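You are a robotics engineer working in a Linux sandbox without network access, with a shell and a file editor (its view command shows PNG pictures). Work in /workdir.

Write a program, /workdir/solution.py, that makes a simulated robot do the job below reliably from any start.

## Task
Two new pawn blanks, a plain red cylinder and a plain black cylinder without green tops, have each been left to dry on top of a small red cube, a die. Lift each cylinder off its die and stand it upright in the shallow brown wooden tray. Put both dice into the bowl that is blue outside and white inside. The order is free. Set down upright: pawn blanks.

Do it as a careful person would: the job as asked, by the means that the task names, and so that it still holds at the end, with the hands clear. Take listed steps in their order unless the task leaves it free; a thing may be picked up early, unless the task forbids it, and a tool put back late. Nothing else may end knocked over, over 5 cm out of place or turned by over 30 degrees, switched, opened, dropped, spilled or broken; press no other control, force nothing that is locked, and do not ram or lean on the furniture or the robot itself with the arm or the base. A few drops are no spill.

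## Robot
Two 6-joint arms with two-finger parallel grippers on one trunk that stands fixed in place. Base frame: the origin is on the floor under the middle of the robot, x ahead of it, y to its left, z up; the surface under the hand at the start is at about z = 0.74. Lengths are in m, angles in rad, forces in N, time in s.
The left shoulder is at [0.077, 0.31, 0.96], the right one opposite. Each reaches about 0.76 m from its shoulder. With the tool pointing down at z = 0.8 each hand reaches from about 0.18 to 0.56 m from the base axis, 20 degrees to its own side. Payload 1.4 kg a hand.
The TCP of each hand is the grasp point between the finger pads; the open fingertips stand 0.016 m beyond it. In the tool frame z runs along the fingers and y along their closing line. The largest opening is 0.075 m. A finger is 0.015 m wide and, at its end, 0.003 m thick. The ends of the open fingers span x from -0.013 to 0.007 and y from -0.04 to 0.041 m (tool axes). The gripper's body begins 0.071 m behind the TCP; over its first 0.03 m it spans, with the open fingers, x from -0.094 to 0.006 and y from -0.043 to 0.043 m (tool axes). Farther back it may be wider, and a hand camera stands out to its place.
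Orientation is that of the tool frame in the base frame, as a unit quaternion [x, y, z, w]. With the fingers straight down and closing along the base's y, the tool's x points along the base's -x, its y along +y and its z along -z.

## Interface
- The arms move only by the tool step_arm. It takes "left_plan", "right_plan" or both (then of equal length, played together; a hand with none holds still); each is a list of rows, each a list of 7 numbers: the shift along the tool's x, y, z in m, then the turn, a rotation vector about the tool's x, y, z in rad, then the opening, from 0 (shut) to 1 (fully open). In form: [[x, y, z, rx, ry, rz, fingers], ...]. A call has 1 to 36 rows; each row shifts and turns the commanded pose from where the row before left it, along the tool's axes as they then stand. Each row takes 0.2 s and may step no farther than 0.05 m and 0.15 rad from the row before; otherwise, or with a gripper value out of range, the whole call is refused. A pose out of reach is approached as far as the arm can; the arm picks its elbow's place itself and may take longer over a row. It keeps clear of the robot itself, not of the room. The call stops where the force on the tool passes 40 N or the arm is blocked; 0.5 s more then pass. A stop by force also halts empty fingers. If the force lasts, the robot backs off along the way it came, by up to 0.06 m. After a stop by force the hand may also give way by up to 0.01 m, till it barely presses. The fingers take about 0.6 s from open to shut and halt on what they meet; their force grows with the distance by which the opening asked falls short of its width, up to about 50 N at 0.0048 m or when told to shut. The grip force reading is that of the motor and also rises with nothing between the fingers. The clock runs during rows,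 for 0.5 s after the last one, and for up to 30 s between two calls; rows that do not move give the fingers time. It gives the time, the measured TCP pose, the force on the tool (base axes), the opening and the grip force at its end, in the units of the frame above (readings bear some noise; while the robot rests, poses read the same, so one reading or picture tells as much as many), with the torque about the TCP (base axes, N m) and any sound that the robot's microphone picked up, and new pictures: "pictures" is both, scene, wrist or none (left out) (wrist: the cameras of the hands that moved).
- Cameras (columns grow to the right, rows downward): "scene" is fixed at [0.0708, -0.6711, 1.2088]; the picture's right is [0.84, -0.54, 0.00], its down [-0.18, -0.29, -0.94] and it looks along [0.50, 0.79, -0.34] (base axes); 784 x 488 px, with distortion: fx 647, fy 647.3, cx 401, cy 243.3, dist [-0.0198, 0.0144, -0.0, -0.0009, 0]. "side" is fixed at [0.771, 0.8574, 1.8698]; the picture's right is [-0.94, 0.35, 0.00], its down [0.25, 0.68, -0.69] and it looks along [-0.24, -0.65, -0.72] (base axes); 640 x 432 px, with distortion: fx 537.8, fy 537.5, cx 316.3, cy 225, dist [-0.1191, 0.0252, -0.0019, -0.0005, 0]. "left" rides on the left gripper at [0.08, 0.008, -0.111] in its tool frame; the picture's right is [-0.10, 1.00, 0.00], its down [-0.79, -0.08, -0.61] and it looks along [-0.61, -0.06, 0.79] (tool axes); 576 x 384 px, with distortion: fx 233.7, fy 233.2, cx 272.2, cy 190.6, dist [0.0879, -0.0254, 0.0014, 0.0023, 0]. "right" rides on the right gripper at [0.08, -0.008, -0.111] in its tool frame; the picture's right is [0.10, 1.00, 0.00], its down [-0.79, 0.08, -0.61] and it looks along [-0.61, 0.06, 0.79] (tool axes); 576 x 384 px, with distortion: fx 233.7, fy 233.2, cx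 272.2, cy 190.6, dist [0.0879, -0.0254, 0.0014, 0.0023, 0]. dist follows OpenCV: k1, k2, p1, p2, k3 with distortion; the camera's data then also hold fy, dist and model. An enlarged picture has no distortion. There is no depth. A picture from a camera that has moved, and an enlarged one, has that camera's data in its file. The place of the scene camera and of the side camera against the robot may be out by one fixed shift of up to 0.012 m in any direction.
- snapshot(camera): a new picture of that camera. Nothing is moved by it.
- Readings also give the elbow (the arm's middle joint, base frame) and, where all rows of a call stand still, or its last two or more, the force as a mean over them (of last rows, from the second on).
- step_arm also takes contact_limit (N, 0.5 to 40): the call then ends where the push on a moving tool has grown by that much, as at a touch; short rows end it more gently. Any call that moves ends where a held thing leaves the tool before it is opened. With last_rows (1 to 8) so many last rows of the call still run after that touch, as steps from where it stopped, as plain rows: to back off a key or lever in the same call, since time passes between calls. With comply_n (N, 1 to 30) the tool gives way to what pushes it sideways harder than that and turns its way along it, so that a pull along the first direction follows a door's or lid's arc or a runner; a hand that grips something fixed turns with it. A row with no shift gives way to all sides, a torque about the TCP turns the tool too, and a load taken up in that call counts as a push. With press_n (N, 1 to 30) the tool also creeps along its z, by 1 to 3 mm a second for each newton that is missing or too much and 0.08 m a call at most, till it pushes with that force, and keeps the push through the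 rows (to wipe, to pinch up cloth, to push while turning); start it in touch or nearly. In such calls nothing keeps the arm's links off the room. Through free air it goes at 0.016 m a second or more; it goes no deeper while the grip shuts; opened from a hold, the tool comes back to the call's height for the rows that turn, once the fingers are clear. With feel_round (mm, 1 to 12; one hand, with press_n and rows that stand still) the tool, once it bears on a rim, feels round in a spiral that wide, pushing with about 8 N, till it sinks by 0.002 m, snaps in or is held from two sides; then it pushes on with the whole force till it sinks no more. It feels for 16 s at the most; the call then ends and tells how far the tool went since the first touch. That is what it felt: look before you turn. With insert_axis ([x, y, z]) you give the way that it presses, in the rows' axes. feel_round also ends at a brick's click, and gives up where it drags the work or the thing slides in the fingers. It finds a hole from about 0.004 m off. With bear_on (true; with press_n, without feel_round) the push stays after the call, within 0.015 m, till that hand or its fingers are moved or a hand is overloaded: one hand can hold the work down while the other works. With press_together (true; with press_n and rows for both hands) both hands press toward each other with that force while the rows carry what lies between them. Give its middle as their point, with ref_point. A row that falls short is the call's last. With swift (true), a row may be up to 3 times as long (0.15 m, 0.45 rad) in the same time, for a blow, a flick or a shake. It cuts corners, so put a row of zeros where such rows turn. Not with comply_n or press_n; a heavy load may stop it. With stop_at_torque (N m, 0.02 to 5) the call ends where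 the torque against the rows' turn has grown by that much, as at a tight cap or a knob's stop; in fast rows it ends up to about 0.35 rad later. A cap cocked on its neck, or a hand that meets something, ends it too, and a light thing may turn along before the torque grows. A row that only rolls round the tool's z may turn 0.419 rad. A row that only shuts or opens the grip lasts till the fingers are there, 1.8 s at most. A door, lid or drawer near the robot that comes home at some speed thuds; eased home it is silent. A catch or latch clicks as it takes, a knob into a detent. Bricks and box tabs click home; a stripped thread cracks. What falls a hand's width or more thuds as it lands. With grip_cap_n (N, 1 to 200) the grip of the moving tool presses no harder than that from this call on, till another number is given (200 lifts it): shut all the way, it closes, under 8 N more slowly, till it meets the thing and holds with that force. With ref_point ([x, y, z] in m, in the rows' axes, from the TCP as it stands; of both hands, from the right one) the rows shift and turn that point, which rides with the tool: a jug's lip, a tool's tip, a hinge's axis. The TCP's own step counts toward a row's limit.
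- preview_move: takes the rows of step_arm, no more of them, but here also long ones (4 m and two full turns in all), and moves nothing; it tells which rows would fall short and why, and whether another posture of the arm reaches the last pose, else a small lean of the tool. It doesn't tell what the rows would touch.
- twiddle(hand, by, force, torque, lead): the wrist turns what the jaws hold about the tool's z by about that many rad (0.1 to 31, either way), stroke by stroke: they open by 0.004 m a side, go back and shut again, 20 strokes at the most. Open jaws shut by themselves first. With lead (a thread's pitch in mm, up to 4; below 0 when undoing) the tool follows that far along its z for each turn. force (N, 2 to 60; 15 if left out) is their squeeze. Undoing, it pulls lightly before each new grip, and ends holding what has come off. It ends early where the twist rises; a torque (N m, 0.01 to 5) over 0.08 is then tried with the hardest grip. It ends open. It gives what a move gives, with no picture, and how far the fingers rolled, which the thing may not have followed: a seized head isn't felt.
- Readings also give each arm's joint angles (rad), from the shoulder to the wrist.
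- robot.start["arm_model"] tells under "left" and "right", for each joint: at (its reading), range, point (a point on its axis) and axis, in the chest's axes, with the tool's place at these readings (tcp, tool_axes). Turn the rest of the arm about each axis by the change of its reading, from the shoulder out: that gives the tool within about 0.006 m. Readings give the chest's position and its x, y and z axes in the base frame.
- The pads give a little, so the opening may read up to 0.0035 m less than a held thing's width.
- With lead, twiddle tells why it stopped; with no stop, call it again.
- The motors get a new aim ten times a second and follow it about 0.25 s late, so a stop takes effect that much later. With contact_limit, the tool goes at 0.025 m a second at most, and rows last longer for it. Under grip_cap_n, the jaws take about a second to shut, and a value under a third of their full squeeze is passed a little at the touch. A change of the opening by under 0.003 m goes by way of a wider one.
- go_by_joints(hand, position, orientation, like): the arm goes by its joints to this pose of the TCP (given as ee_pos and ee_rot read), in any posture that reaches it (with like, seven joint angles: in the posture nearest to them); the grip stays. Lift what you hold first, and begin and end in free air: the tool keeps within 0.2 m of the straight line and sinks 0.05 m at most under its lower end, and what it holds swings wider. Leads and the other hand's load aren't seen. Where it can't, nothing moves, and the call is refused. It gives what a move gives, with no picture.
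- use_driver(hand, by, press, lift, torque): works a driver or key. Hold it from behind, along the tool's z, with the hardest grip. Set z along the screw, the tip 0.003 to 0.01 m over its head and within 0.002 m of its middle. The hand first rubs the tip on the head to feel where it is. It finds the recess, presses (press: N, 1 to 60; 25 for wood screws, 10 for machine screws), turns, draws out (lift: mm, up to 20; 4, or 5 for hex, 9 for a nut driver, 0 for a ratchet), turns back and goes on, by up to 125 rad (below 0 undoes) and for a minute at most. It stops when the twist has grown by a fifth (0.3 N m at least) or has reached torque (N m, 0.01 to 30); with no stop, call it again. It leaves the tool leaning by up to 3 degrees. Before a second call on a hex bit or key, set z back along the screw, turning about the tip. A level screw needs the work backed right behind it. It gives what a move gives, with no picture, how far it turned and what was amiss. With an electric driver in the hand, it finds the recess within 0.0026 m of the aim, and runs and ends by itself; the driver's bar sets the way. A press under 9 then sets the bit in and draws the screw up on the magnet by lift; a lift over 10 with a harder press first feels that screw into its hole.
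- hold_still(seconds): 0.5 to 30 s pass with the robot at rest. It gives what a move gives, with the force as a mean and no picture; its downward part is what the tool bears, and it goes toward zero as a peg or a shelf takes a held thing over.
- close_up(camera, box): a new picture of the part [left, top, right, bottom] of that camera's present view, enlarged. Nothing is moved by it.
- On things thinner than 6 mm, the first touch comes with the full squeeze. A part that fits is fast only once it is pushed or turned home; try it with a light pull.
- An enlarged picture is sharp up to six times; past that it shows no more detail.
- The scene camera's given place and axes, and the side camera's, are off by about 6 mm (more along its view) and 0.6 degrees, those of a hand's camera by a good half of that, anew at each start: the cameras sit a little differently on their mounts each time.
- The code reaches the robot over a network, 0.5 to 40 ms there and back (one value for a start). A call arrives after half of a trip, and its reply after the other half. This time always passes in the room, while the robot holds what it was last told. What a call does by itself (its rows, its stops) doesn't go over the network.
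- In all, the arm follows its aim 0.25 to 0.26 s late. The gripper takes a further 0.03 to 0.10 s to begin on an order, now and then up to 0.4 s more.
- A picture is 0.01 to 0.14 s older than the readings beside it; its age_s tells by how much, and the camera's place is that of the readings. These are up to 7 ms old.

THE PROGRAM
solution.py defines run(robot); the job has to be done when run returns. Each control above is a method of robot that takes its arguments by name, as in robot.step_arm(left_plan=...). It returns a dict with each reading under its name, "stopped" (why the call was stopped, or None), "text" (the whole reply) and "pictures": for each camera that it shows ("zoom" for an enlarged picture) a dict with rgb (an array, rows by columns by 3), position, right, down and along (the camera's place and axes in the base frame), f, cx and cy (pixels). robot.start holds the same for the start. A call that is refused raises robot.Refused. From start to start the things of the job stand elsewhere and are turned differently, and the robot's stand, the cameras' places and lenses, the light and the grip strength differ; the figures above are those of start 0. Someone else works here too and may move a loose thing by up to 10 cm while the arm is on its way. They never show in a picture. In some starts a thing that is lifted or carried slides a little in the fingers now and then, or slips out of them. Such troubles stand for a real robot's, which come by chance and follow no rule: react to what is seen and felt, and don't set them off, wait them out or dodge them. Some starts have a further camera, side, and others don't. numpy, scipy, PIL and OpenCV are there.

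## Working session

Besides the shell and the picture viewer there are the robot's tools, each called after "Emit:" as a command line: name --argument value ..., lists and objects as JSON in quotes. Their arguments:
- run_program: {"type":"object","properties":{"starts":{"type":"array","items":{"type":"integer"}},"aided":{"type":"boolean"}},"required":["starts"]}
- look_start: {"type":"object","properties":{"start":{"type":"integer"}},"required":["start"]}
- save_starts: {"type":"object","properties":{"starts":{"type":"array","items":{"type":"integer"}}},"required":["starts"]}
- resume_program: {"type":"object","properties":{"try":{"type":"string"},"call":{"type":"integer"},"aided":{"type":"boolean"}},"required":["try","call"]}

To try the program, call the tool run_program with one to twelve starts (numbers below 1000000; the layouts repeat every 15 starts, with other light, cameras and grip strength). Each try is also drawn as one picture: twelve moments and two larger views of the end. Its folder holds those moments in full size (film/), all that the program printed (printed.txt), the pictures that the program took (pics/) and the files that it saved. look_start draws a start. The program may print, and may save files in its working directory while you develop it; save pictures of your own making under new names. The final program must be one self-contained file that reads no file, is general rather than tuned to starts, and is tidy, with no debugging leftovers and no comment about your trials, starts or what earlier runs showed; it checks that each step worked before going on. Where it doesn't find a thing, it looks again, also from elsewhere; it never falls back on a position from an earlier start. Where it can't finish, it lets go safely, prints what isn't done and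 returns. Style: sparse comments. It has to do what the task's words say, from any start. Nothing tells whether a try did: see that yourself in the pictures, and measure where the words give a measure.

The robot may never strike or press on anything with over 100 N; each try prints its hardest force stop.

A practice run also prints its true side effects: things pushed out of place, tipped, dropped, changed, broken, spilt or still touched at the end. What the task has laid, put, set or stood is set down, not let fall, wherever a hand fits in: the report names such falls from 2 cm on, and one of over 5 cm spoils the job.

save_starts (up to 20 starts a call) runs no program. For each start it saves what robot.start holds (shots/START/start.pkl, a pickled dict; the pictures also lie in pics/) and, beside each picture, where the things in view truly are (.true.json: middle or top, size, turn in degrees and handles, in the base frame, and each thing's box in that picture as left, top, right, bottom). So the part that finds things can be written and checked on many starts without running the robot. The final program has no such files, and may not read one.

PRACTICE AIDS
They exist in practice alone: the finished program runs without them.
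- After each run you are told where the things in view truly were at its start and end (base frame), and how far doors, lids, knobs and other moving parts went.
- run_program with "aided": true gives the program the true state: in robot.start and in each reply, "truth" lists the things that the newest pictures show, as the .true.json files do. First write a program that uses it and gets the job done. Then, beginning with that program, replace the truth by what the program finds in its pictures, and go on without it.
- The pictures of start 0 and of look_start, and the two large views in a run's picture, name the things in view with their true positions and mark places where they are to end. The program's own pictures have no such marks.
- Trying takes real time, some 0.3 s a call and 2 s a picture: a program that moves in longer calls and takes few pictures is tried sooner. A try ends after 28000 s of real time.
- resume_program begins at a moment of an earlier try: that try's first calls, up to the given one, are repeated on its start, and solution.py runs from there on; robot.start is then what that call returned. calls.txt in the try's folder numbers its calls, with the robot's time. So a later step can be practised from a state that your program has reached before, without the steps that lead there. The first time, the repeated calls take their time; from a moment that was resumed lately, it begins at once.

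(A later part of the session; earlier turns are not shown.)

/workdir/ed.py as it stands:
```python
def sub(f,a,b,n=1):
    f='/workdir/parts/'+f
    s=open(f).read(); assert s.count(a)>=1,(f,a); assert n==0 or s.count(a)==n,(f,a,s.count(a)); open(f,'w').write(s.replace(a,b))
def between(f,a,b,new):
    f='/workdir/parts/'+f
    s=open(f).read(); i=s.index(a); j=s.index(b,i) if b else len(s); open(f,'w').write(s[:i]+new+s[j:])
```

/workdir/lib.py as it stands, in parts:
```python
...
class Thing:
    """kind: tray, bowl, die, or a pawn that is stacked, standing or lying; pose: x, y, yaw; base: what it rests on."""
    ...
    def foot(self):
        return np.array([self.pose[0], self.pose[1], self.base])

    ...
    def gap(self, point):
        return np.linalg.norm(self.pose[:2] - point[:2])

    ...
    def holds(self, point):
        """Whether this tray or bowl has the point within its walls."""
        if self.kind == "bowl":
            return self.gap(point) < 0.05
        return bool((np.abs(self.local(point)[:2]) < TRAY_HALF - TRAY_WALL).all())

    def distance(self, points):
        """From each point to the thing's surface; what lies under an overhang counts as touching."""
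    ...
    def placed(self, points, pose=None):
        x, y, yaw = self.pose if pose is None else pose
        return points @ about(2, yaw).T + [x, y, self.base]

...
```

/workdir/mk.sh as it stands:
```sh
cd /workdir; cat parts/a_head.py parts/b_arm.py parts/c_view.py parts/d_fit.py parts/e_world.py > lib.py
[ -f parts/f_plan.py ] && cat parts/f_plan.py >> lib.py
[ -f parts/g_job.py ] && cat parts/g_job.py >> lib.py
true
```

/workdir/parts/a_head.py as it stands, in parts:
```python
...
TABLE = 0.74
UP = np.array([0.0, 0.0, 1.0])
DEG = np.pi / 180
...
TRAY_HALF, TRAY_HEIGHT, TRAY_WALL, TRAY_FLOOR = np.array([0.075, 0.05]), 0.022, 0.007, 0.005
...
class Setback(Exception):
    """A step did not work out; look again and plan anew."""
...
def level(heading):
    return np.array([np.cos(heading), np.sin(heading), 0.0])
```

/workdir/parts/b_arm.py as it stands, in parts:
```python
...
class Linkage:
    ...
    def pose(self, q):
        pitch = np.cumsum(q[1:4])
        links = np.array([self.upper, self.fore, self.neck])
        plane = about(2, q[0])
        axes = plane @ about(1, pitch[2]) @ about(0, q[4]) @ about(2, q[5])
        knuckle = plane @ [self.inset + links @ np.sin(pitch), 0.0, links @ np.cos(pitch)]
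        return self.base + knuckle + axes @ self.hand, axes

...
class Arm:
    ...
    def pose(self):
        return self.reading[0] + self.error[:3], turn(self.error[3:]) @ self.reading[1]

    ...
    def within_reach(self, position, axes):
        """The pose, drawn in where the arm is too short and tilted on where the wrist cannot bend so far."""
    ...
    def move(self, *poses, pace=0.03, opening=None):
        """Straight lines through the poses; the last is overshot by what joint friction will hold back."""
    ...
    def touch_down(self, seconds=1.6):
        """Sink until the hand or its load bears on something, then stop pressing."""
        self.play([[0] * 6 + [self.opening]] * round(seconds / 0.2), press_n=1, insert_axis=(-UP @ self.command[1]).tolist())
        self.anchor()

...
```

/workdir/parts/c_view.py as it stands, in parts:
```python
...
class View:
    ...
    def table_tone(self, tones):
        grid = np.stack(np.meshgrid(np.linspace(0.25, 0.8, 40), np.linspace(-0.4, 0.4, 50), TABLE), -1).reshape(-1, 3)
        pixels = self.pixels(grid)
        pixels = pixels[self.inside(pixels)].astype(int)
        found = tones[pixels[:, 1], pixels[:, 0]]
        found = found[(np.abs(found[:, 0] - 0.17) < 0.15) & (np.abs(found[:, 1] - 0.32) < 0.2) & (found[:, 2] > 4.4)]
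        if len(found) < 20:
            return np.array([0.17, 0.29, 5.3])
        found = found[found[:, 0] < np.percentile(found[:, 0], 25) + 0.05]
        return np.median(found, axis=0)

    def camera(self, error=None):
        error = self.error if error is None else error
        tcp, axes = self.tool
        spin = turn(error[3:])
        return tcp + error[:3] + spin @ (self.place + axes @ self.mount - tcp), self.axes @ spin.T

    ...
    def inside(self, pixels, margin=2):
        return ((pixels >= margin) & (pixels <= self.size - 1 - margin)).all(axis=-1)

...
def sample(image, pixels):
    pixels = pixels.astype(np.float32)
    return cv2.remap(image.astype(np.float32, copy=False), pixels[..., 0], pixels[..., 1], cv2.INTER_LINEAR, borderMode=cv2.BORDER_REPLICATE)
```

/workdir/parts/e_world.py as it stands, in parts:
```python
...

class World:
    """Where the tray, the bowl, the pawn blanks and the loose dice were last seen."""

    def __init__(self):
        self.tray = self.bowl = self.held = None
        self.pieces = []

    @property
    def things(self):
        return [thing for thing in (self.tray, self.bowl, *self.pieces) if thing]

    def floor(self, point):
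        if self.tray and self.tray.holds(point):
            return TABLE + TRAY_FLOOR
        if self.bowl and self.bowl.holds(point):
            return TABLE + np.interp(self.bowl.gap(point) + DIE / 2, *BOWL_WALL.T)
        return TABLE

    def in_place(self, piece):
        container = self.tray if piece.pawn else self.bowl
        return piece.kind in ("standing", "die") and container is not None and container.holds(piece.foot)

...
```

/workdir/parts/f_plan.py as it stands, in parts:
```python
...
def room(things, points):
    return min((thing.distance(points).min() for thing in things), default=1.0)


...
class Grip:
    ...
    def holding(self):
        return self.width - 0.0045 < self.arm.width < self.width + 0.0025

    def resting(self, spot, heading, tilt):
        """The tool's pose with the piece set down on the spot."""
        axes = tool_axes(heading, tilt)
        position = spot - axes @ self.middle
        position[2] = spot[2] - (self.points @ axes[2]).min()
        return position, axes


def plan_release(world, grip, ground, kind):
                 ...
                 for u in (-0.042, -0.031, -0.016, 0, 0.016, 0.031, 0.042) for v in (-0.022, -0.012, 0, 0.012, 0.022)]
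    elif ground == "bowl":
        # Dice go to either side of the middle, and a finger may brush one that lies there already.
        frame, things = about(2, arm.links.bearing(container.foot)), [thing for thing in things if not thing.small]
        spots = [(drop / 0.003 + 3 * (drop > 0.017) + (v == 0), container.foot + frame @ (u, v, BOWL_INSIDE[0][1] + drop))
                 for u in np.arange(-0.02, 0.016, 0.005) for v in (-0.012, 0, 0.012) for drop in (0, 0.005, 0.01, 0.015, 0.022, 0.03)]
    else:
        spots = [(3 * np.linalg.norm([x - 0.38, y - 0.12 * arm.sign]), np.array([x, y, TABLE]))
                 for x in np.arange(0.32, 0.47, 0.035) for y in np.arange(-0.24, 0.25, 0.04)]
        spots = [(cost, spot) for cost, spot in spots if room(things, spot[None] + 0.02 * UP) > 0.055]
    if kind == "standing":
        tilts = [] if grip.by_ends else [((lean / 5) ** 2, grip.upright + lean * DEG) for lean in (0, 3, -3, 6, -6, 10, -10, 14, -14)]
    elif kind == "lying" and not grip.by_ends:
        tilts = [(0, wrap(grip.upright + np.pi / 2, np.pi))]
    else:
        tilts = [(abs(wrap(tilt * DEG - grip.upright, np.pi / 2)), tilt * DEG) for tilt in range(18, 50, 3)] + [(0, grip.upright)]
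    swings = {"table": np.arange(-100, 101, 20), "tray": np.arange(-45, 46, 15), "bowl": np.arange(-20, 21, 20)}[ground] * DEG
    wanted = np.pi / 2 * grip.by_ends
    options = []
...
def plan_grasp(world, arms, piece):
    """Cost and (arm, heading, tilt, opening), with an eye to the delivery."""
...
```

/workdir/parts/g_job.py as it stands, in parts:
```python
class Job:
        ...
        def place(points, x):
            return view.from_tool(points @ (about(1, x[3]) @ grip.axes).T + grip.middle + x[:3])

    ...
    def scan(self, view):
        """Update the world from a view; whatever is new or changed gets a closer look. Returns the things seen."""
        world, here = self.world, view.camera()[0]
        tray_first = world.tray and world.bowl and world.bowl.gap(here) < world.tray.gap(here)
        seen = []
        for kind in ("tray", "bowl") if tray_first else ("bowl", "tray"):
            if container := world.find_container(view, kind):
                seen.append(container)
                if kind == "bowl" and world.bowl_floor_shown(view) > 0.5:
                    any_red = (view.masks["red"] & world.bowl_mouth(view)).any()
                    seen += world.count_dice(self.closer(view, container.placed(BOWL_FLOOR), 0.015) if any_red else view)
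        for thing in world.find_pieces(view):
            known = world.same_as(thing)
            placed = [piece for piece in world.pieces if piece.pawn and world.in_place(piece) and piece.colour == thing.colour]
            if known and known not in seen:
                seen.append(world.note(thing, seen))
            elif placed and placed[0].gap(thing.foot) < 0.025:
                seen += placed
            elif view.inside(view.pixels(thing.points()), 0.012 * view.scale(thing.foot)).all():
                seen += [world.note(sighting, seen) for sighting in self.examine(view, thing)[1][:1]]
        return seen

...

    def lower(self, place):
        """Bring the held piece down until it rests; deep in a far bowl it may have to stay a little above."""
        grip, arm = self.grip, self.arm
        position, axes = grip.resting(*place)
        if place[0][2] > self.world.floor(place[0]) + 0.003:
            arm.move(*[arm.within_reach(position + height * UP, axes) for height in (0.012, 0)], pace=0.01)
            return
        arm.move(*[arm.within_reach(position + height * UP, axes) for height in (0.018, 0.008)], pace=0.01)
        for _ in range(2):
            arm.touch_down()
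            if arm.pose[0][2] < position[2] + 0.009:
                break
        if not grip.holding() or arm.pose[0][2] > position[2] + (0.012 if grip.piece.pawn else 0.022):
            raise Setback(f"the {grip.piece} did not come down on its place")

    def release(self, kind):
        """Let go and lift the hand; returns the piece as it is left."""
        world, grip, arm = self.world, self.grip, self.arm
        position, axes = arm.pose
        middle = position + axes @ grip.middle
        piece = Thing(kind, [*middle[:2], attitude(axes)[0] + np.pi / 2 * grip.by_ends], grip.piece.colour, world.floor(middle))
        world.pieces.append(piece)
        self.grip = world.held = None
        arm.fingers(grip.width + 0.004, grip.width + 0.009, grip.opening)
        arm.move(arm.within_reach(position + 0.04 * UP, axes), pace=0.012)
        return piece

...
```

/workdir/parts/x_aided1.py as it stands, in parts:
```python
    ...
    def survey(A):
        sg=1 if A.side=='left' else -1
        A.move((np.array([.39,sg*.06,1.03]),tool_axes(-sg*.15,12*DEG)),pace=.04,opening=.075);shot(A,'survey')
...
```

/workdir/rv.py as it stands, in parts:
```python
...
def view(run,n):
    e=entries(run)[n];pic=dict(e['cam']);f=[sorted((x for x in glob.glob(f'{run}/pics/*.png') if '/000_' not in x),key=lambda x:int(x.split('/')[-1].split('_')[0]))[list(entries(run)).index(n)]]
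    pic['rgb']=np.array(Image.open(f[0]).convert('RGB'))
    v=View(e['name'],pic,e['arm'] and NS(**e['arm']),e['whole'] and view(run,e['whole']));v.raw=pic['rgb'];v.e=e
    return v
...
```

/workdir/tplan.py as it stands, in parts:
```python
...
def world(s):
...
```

View /workdir/runs/015_start66/film.png

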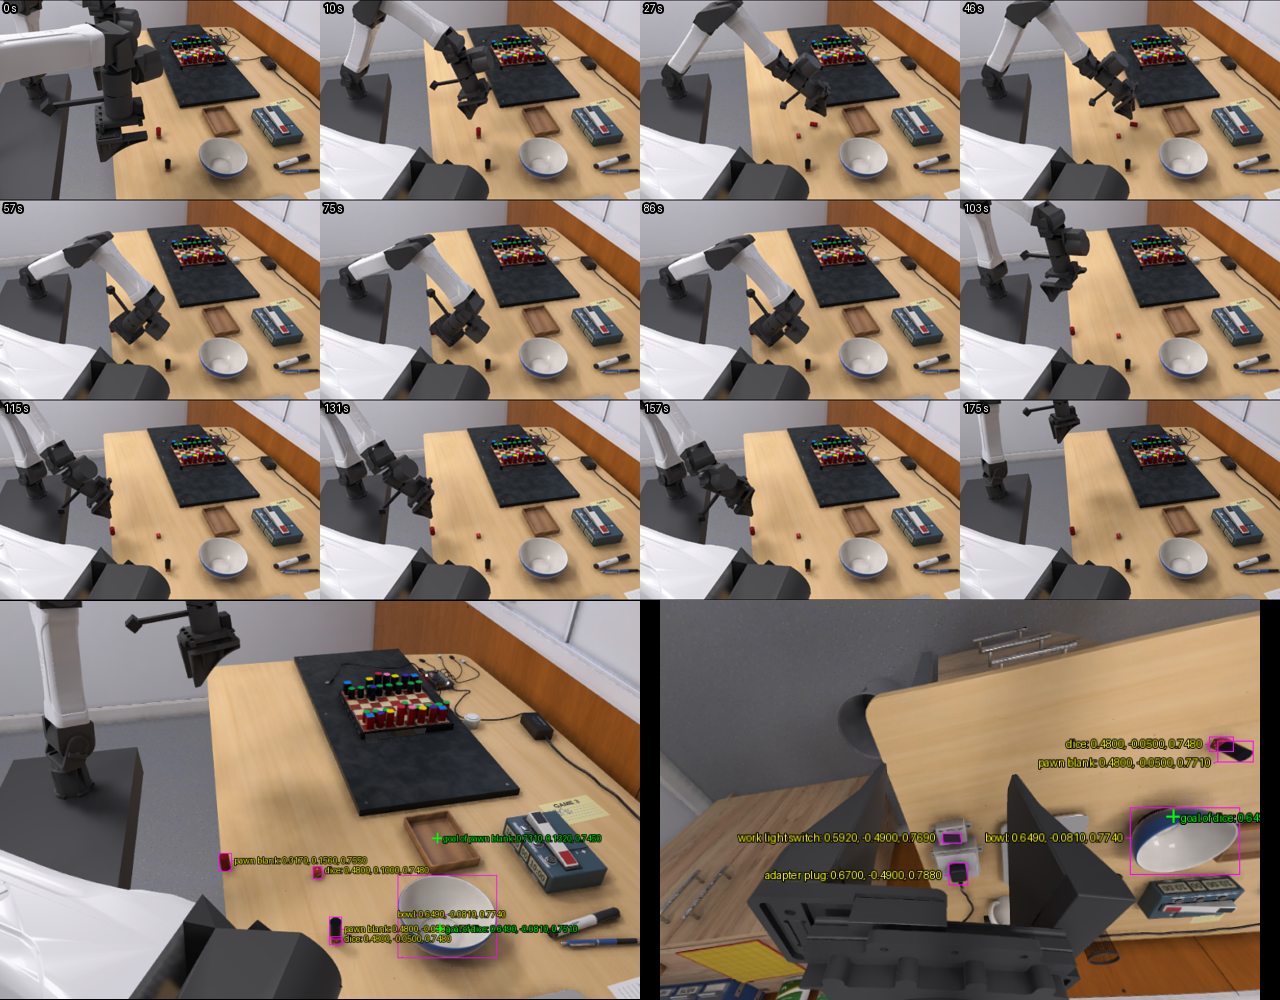

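```bash
cd /workdir && cat > /tmp/e.py <<'EOF'
import sys; sys.path.insert(0,'/workdir')
from ed import *
sub('e_world.py','''class World:
    """Where the tray, the bowl, the pawn blanks and the loose dice were last seen."""

    def __init__(self):
        self.tray = self.bowl = self.held = None
        self.pieces = []
''','''class World:
    """Where the tray, the bowl, the pawn blanks and the loose dice were last seen, and where the table is bare."""

    def __init__(self):
        self.tray = self.bowl = self.held = None
        self.pieces = []
        self.bare = np.zeros(len(TABLE_GRID), bool)
''')
sub('e_world.py','''    def in_place(self, piece):''','''    def survey(self, view):
        pixels = view.pixels(TABLE_GRID)
        self.bare |= view.inside(pixels) & (sample(view.masks["wood"] & ~view.hand, pixels[None])[0] > 0.5)

    def is_free(self, spot):
        return self.bare[np.linalg.norm(TABLE_GRID - spot, axis=1) < 0.06].mean() > 0.97 and room(self.things, spot[None] + 0.02 * UP) > 0.055

    def in_place(self, piece):''')
sub('a_head.py','''UP = np.array''','''TABLE_GRID = np.stack(np.meshgrid(np.arange(0.22, 0.8, 0.015), np.arange(-0.4, 0.4, 0.015), TABLE), -1).reshape(-1, 3)
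UP = np.array''')
sub('c_view.py','''        grid = np.stack(np.meshgrid(np.linspace(0.25, 0.8, 40), np.linspace(-0.4, 0.4, 50), TABLE), -1).reshape(-1, 3)
        pixels = self.pixels(grid)
''','''        pixels = self.pixels(TABLE_GRID)
''')
sub('f_plan.py','''                 for x in np.arange(0.32, 0.47, 0.035) for y in np.arange(-0.24, 0.25, 0.04)]
        spots = [(cost, spot) for cost, spot in spots if room(things, spot[None] + 0.02 * UP) > 0.055]
''','''                 for x in np.arange(0.32, 0.5, 0.03) for y in np.arange(-0.28, 0.29, 0.04) if world.is_free(np.array([x, y, TABLE]))]
''')
sub('g_job.py','''        world, here = self.world, view.camera()[0]
''','''        world, here = self.world, view.camera()[0]
        world.survey(view)
''')
between('g_job.py','''    def lower(self, place):''','''    def release(self''','''    def lower(self, place):
        """Bring the held piece down until it rests; deep in a far bowl it may have to stay a little above."""
        grip, arm = self.grip, self.arm
        position, axes = grip.resting(*place)
        if place[0][2] > self.world.floor(place[0]) + 0.003:
            arm.move(*[arm.within_reach(position + height * UP, axes) for height in (0.012, 0)], pace=0.01)
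            return
        # Over the bare table there is nothing to judge the hand's height by.
        doubt = 0.008 * (place[0][2] == TABLE)
        arm.move(*[arm.within_reach(position + (height + doubt) * UP, axes) for height in (0.018, 0.008)], pace=0.01)
        for _ in range(2):
            arm.touch_down(1.6 + 100 * doubt)
            if arm.pose[0][2] < position[2] + 0.009:
                break
        if not grip.holding() or arm.pose[0][2] > position[2] + (0.012 + 1.5 * doubt if grip.piece.pawn else 0.022):
            raise Setback(f"the {grip.piece} did not come down on its place")

''')
EOF
python3 /tmp/e.py && sh mk.sh && cat > tmove.py <<'EOF'
from tplan import *
import sys
rng=np.random.default_rng(int(sys.argv[1]));res=[]
for s in range(15):
    for k in range(2):
        for _ in range(6):
            W=world(s);W.bare[:]=True;ps=list(W.pieces);W.pieces=[Thing('die',p.pose) for p in ps]
            W.pieces+=[Thing('standing',[*W.tray.placed(np.array([u,0,0]))[:2],0],c,TABLE+TRAY_FLOOR) for u,c in((.03,'red'),(-.03,'black'))]
            d=W.pieces[k];a=rng.uniform(0,7);d.pose=d.pose+[*(level(a)[:2]*rng.uniform(.05,.1)),0]
            gb,gt=W.bowl.gap(d.foot),W.tray.distance(d.foot[None]+.008*UP)[0]
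            if gb<.086 or gt<.013 or W.tray.holds(d.foot):continue
            c,p=plan_grasp(W,arms,d);res.append(c)
            if c>13: print(s,(d.pose[:2]*1e3).round(),'bowl',round(gb*1e3),'tray',round(gt*1e3),round(c,1),p and (p[0].side,round(p[1]/DEG),round(p[2]/DEG),p[3]))
print(len(res),np.percentile(res,[10,50,90]))
EOF
time python3 tmove.py 1
```

```text
4 [535.  11.] bowl 168 tray 18 19.9 ('right', 78, 45, 0.036)
6 [536. 166.] bowl 272 tray 145 22.4 ('left', 0, 30, 0.046)
9 [538. 164.] bowl 254 tray 21 63.1 ('left', -6, 36, 0.046)
9 [523. 237.] bowl 324 tray 70 61.9 ('left', 0, 30, 0.046)
9 [516. 217.] bowl 310 tray 58 61.9 ('left', 0, 30, 0.046)
9 [526. 223.] bowl 310 tray 56 61.9 ('left', 0, 30, 0.046)
9 [460. 203.] bowl 333 tray 102 14.8 ('right', 84, 45, 0.046)
12 [568. 144.] bowl 254 tray 21 62.5 ('left', -6, 33, 0.046)
163 [3.49551771 4.20342939 9.95068491]
real	1m14.163s
user	1m13.638s
sys	0m0.113s
```

```bash
cd /workdir && ls && wc -l lib.py parts/* && cat parts/a_head.py parts/b_arm.py
```

```text
an.py
an1.py
an10.py
an11.py
an2.py
an3.py
an4.py
an5.py
an6.py
an7.py
an8.py
an9.py
camerr.py
dbg1.py
dbg2.py
dbg3.py
dbg4.py
dbg5.py
dbg6.py
dbg7.py
dbg8.py
dbg9.py
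dl.sh
ed.py
ev1.py
ev2.py
inh.py
kin.py
lay.py
lib.py
mk.sh
mont.py
parts
parts_old
parts_old2
parts_old3
pics
runs
rv.py
shots
showlog.py
solution.py
start0
summ.py
t1.py
t2.py
t3.py
t4.py
tmove.py
tplan.py
tvant.py
v
  1439 lib.py
    70 parts/a_head.py
   172 parts/b_arm.py
   181 parts/c_view.py
   189 parts/d_fit.py
   219 parts/e_world.py
   193 parts/f_plan.py
   415 parts/g_job.py
    84 parts/x_aided1.py
   136 parts/x_dev.py
    39 parts/x_exp.py
    23 parts/x_fault.py
    19 parts/x_probe.py
  3179 total
"""Stand two pawn blanks in the tray and put the dice they stood on into the bowl."""
from contextlib import suppress

import cv2
import numpy as np
from scipy.linalg import block_diag
from scipy.optimize import least_squares
from scipy.spatial.transform import Rotation

TABLE = 0.74
TABLE_GRID = np.stack(np.meshgrid(np.arange(0.22, 0.8, 0.015), np.arange(-0.4, 0.4, 0.015), TABLE), -1).reshape(-1, 3)
UP = np.array([0.0, 0.0, 1.0])
DEG = np.pi / 180
BLUR = 0.35

DIE = 0.016
PAWN_RADIUS, PAWN_LENGTH = 0.009, 0.0293
TRAY_HALF, TRAY_HEIGHT, TRAY_WALL, TRAY_FLOOR = np.array([0.075, 0.05]), 0.022, 0.007, 0.005
BOWL_OUTSIDE = [(0.036, 0.008), (0.052, 0.018), (0.064, 0.032), (0.0715, 0.048), (0.0745, 0.066), (0.0735, 0.068)]
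BOWL_INSIDE = [(0.032, 0.008), (0.049, 0.02), (0.061, 0.034), (0.068, 0.049), (0.071, 0.068)]
BOWL_RADIUS, BOWL_HEIGHT = 0.075, 0.068

FULL_OPENING, RELEASE_OPENING = 0.075, 0.032
TRAVEL_HEIGHT = TABLE + 0.125
LEAST_SPARE, WRIST_LIMIT = 0.008, 1.7
TRUNK_FRONT, TRUNK_TOP = 0.168, 0.863
# Sections of a finger along the tool's z: z, front x, back x, thickness.
FINGER = [(0.017, -0.006, 0.005, 0.003), (0.0, -0.022, 0.007, 0.007), (-0.025, -0.048, 0.009, 0.014),
          (-0.04, -0.066, 0.01, 0.02), (-0.05, -0.094, 0.011, 0.023), (-0.065, -0.094, 0.011, 0.023)]
FINGERTIP = np.array([0.0058, 0.0019, 0.0152])


class Setback(Exception):
    """A step did not work out; look again and plan anew."""


def turn(vector):
    return Rotation.from_rotvec(vector).as_matrix()


def turn_of(matrix):
    return Rotation.from_matrix(matrix).as_rotvec()


def wrap(angle, period=2 * np.pi):
    return (angle + period / 2) % period - period / 2


def about(axis, angle):
    c, s = np.cos(angle), np.sin(angle)
    i, j = (axis + 1) % 3, (axis + 2) % 3
    m = np.eye(3)
    m[i, i], m[i, j], m[j, i], m[j, j] = c, -s, s, c
    return m


def tool_axes(heading, tilt):
    """Fingers closing level, and leaning by tilt from straight down toward heading."""
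    return about(2, heading) @ about(1, np.pi - tilt)


def attitude(axes):
    """The heading and tilt of a tool's axes."""
    heading = np.arctan2(-axes[0, 1], axes[1, 1])
    return heading, np.arctan2(axes[:, 2] @ level(heading), -axes[2, 2])


def level(heading):
    return np.array([np.cos(heading), np.sin(heading), 0.0])


def camera_of(picture):
    return np.array(picture["position"]), np.array([picture["right"], picture["down"], picture["along"]])


class Linkage:
    """Closed-form kinematics; joints are yaw, three pitches, side swing and roll."""

    def __init__(self, model, chest):
        base, shoulder, _, elbow, wrist, swing, _ = np.array(model["point"]) + chest
        x, _, z = np.array(model["tool_axes"])
        tcp = model["tcp"] + chest
        out = np.array(model["axis"][5])
        knuckle = swing + out * (out @ (wrist - swing))
        self.base = np.array([base[0], base[1], shoulder[2]])
        self.inset = np.linalg.norm(shoulder - self.base)
        self.upper = np.linalg.norm(elbow - shoulder)
        self.fore = np.linalg.norm(wrist - elbow)
        self.neck = np.linalg.norm(knuckle - wrist)
        self.hand = np.array([x @ (tcp - knuckle), 0.0, z @ (tcp - knuckle)])

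    def pose(self, q):
        pitch = np.cumsum(q[1:4])
        links = np.array([self.upper, self.fore, self.neck])
        plane = about(2, q[0])
        axes = plane @ about(1, pitch[2]) @ about(0, q[4]) @ about(2, q[5])
        knuckle = plane @ [self.inset + links @ np.sin(pitch), 0.0, links @ np.cos(pitch)]
        return self.base + knuckle + axes @ self.hand, axes

    def solve(self, position, axes):
        """The joints, and how much length the stretched arm has to spare."""
        knuckle = position - axes @ self.hand - self.base
        yaw = np.arctan2(knuckle[1], knuckle[0])
        m = about(2, -yaw) @ axes
        pitch = np.arctan2(m[0, 2], m[2, 2]) % (2 * np.pi)
        out = np.hypot(*knuckle[:2]) - self.inset - self.neck * np.sin(pitch)
        up = knuckle[2] - self.neck * np.cos(pitch)
        span = np.hypot(out, up)
        bend = np.arccos(np.clip((span**2 - self.upper**2 - self.fore**2) / (2 * self.upper * self.fore), -1, 1))
        lift = np.arctan2(out, up) - np.arctan2(self.fore * np.sin(bend), self.upper + self.fore * np.cos(bend))
        q = np.array([yaw, lift, bend, pitch - lift - bend, -np.arcsin(m[1, 2]), np.arctan2(m[1, 0], m[1, 1])])
        return q, self.upper + self.fore - span

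    def spare(self, position, axes):
        q, spare = self.solve(position, axes)
        allowed = abs(q[0]) < 1.5 and q[1] > -0.9 and q[2] < 2.5 and -1.2 < q[3] < WRIST_LIMIT
        return spare if allowed and abs(q[4]) < 1.3 and abs(q[5]) < 1.95 else -1.0

    def bearing(self, position):
        return np.arctan2(position[1] - self.base[1], position[0] - self.base[0])


class Arm:
    """Moves one arm in the world frame; error is the shift and turn of the true tool from its reading."""

    PLAY = np.array([0.003, 0.0125, 0.008, 0.0065, 0.004, 0.004])
    DOUBT = np.array([0.008, 0.008, 0.006, 3 * DEG, 3 * DEG, 3 * DEG])
    MEMORY = np.array([1.5, 1.5, 1.5, 8.0, 8.0, 8.0])

    def __init__(self, robot, side):
        self.robot, self.side = robot, side
        self.sign = 1 if side == "left" else -1
        model, chest = robot.start["arm_model"][side], np.array(robot.start["chest position"])
        self.links = Linkage(model, chest)
        self.command = position, axes = model["tcp"] + chest, Rotation.from_matrix(np.transpose(model["tool_axes"])).as_matrix()
        self.senses = np.array([-self.sign, 1, 1, 1, -self.sign, -self.sign])
        self.zero = self.links.solve(position, axes)[0] - self.senses * np.delete(model["at"], 2)
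        place, frame = camera_of(robot.start["pictures"][side])
        self.camera = (place - position) @ axes, frame @ axes
        self.error, self.covariance = np.zeros(6), np.diag(self.DOUBT**2)
        self.mount, self.calibrated = np.zeros(3), False
        self.opening, self.failures = FULL_OPENING, []
        self.read(robot.start)
        self.last_look = self.joints

    def read(self, reply):
        self.angles, self.width = reply[self.side + "_joint angles"], reply[self.side + "_gripper_width"]
        self.joints = self.zero + self.senses * np.delete(self.angles, 2)
        self.reading = self.links.pose(self.joints)

    def read_picture(self, picture):
        """Take the tool's pose from the hand camera's, and let the known error fade as the joints travel."""
        place, axes = camera_of(picture)
        axes = Rotation.from_matrix(axes.T @ self.camera[1]).as_matrix()
        self.reading = place - axes @ self.camera[0], axes
        keep = np.exp(-np.linalg.norm(self.joints - self.last_look) / self.MEMORY)
        self.error = self.error * keep
        self.covariance = self.covariance * np.outer(keep, keep) + np.diag((1 - keep**2) * self.DOUBT**2)
        self.last_look = self.joints

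    @property
    def pose(self):
        return self.reading[0] + self.error[:3], turn(self.error[3:]) @ self.reading[1]

    def as_read(self, position, axes):
        return position - self.error[:3], turn(-self.error[3:]) @ axes

    def spare(self, position, axes):
        return self.links.spare(*self.as_read(position, axes))

    def within_reach(self, position, axes):
        """The pose, drawn in where the arm is too short and tilted on where the wrist cannot bend so far."""
        back = level(self.links.bearing(position))
        for _ in range(100):
            joints, spare = self.links.solve(*self.as_read(position, axes))
            if joints[3] > WRIST_LIMIT + 0.02:
                axes = axes @ about(1, -0.02)
            elif spare < LEAST_SPARE:
                position = position - 0.002 * back
            else:
                break
        return position, axes

    def anchor(self):
        """Command the very pose that the arm is in: it stops pushing, and rows count from a known pose again."""
        self.command = position, axes = self.reading
        with suppress(self.robot.Refused):
            self.read(self.robot.go_by_joints(hand=self.side, position=position.tolist(), like=list(self.angles),
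                                              orientation=Rotation.from_matrix(axes).as_quat().tolist()))

    def play(self, rows, **options):
        for first in range(0, len(rows), 36):
            plan = [[*map(float, row[:6]), float(row[6] / FULL_OPENING)] for row in rows[first:first + 36]]
            try:
                reply = self.robot.step_arm(**{self.side + "_plan": plan}, **options)
                self.read(reply)
                trouble = reply["stopped"] or "out of reach" in reply["text"] and "out of reach"
            except self.robot.Refused as refusal:
                trouble = str(refusal)
            if trouble:
                self.anchor()
                raise Setback(f"the {self.side} arm stopped short ({trouble})")

    def move(self, *poses, pace=0.03, opening=None):
        """Straight lines through the poses; the last is overshot by what joint friction will hold back."""
        self.opening = opening or self.opening
        *poses, goal = [self.as_read(*pose) for pose in poses]
        joints, aim = self.joints, self.links.solve(*goal)[0]
        start = poses[-1] if poses else self.command
        spin = turn_of(goal[1] @ start[1].T)
        for pose in poses + [(start[0] + part * (goal[0] - start[0]), turn(part * spin) @ start[1]) for part in (0.25, 0.5, 0.75)]:
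            passed = self.links.solve(*pose)[0]
            joints = np.clip(joints, passed - self.PLAY, passed + self.PLAY)
        poses.append(self.links.pose(aim + self.PLAY * np.sign(aim - joints) * (np.abs(aim - joints) > 0.0015)))
        rows = []
        for position, axes in poses:
            here, now = self.command
            shift, spin = position - here, turn_of(now.T @ axes)
            count = int(max(np.linalg.norm(shift) / pace, np.linalg.norm(spin) / min(0.14, 5 * pace))) + 1
            for _ in range(count):
                rows.append([*(now.T @ shift / count), *(spin / count), self.opening])
                now = now @ turn(spin / count)
            self.command = position, axes
        self.play(rows)
        if np.linalg.norm(self.reading[0] - goal[0]) > 0.026:
            self.anchor()
            raise Setback(f"the {self.side} arm is held back")

    def settle(self, position, axes, within=0.0013, tries=4):
        for _ in range(tries):
            if np.linalg.norm(self.pose[0] - position) < within:
                break
            self.move((position, axes), pace=0.008)

    def touch_down(self, seconds=1.6):
        """Sink until the hand or its load bears on something, then stop pressing."""
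        self.play([[0] * 6 + [self.opening]] * round(seconds / 0.2), press_n=1, insert_axis=(-UP @ self.command[1]).tolist())
        self.anchor()

    def fingers(self, *openings):
        self.opening = openings[-1]
        self.play([[0] * 6 + [opening] for opening in openings])
```

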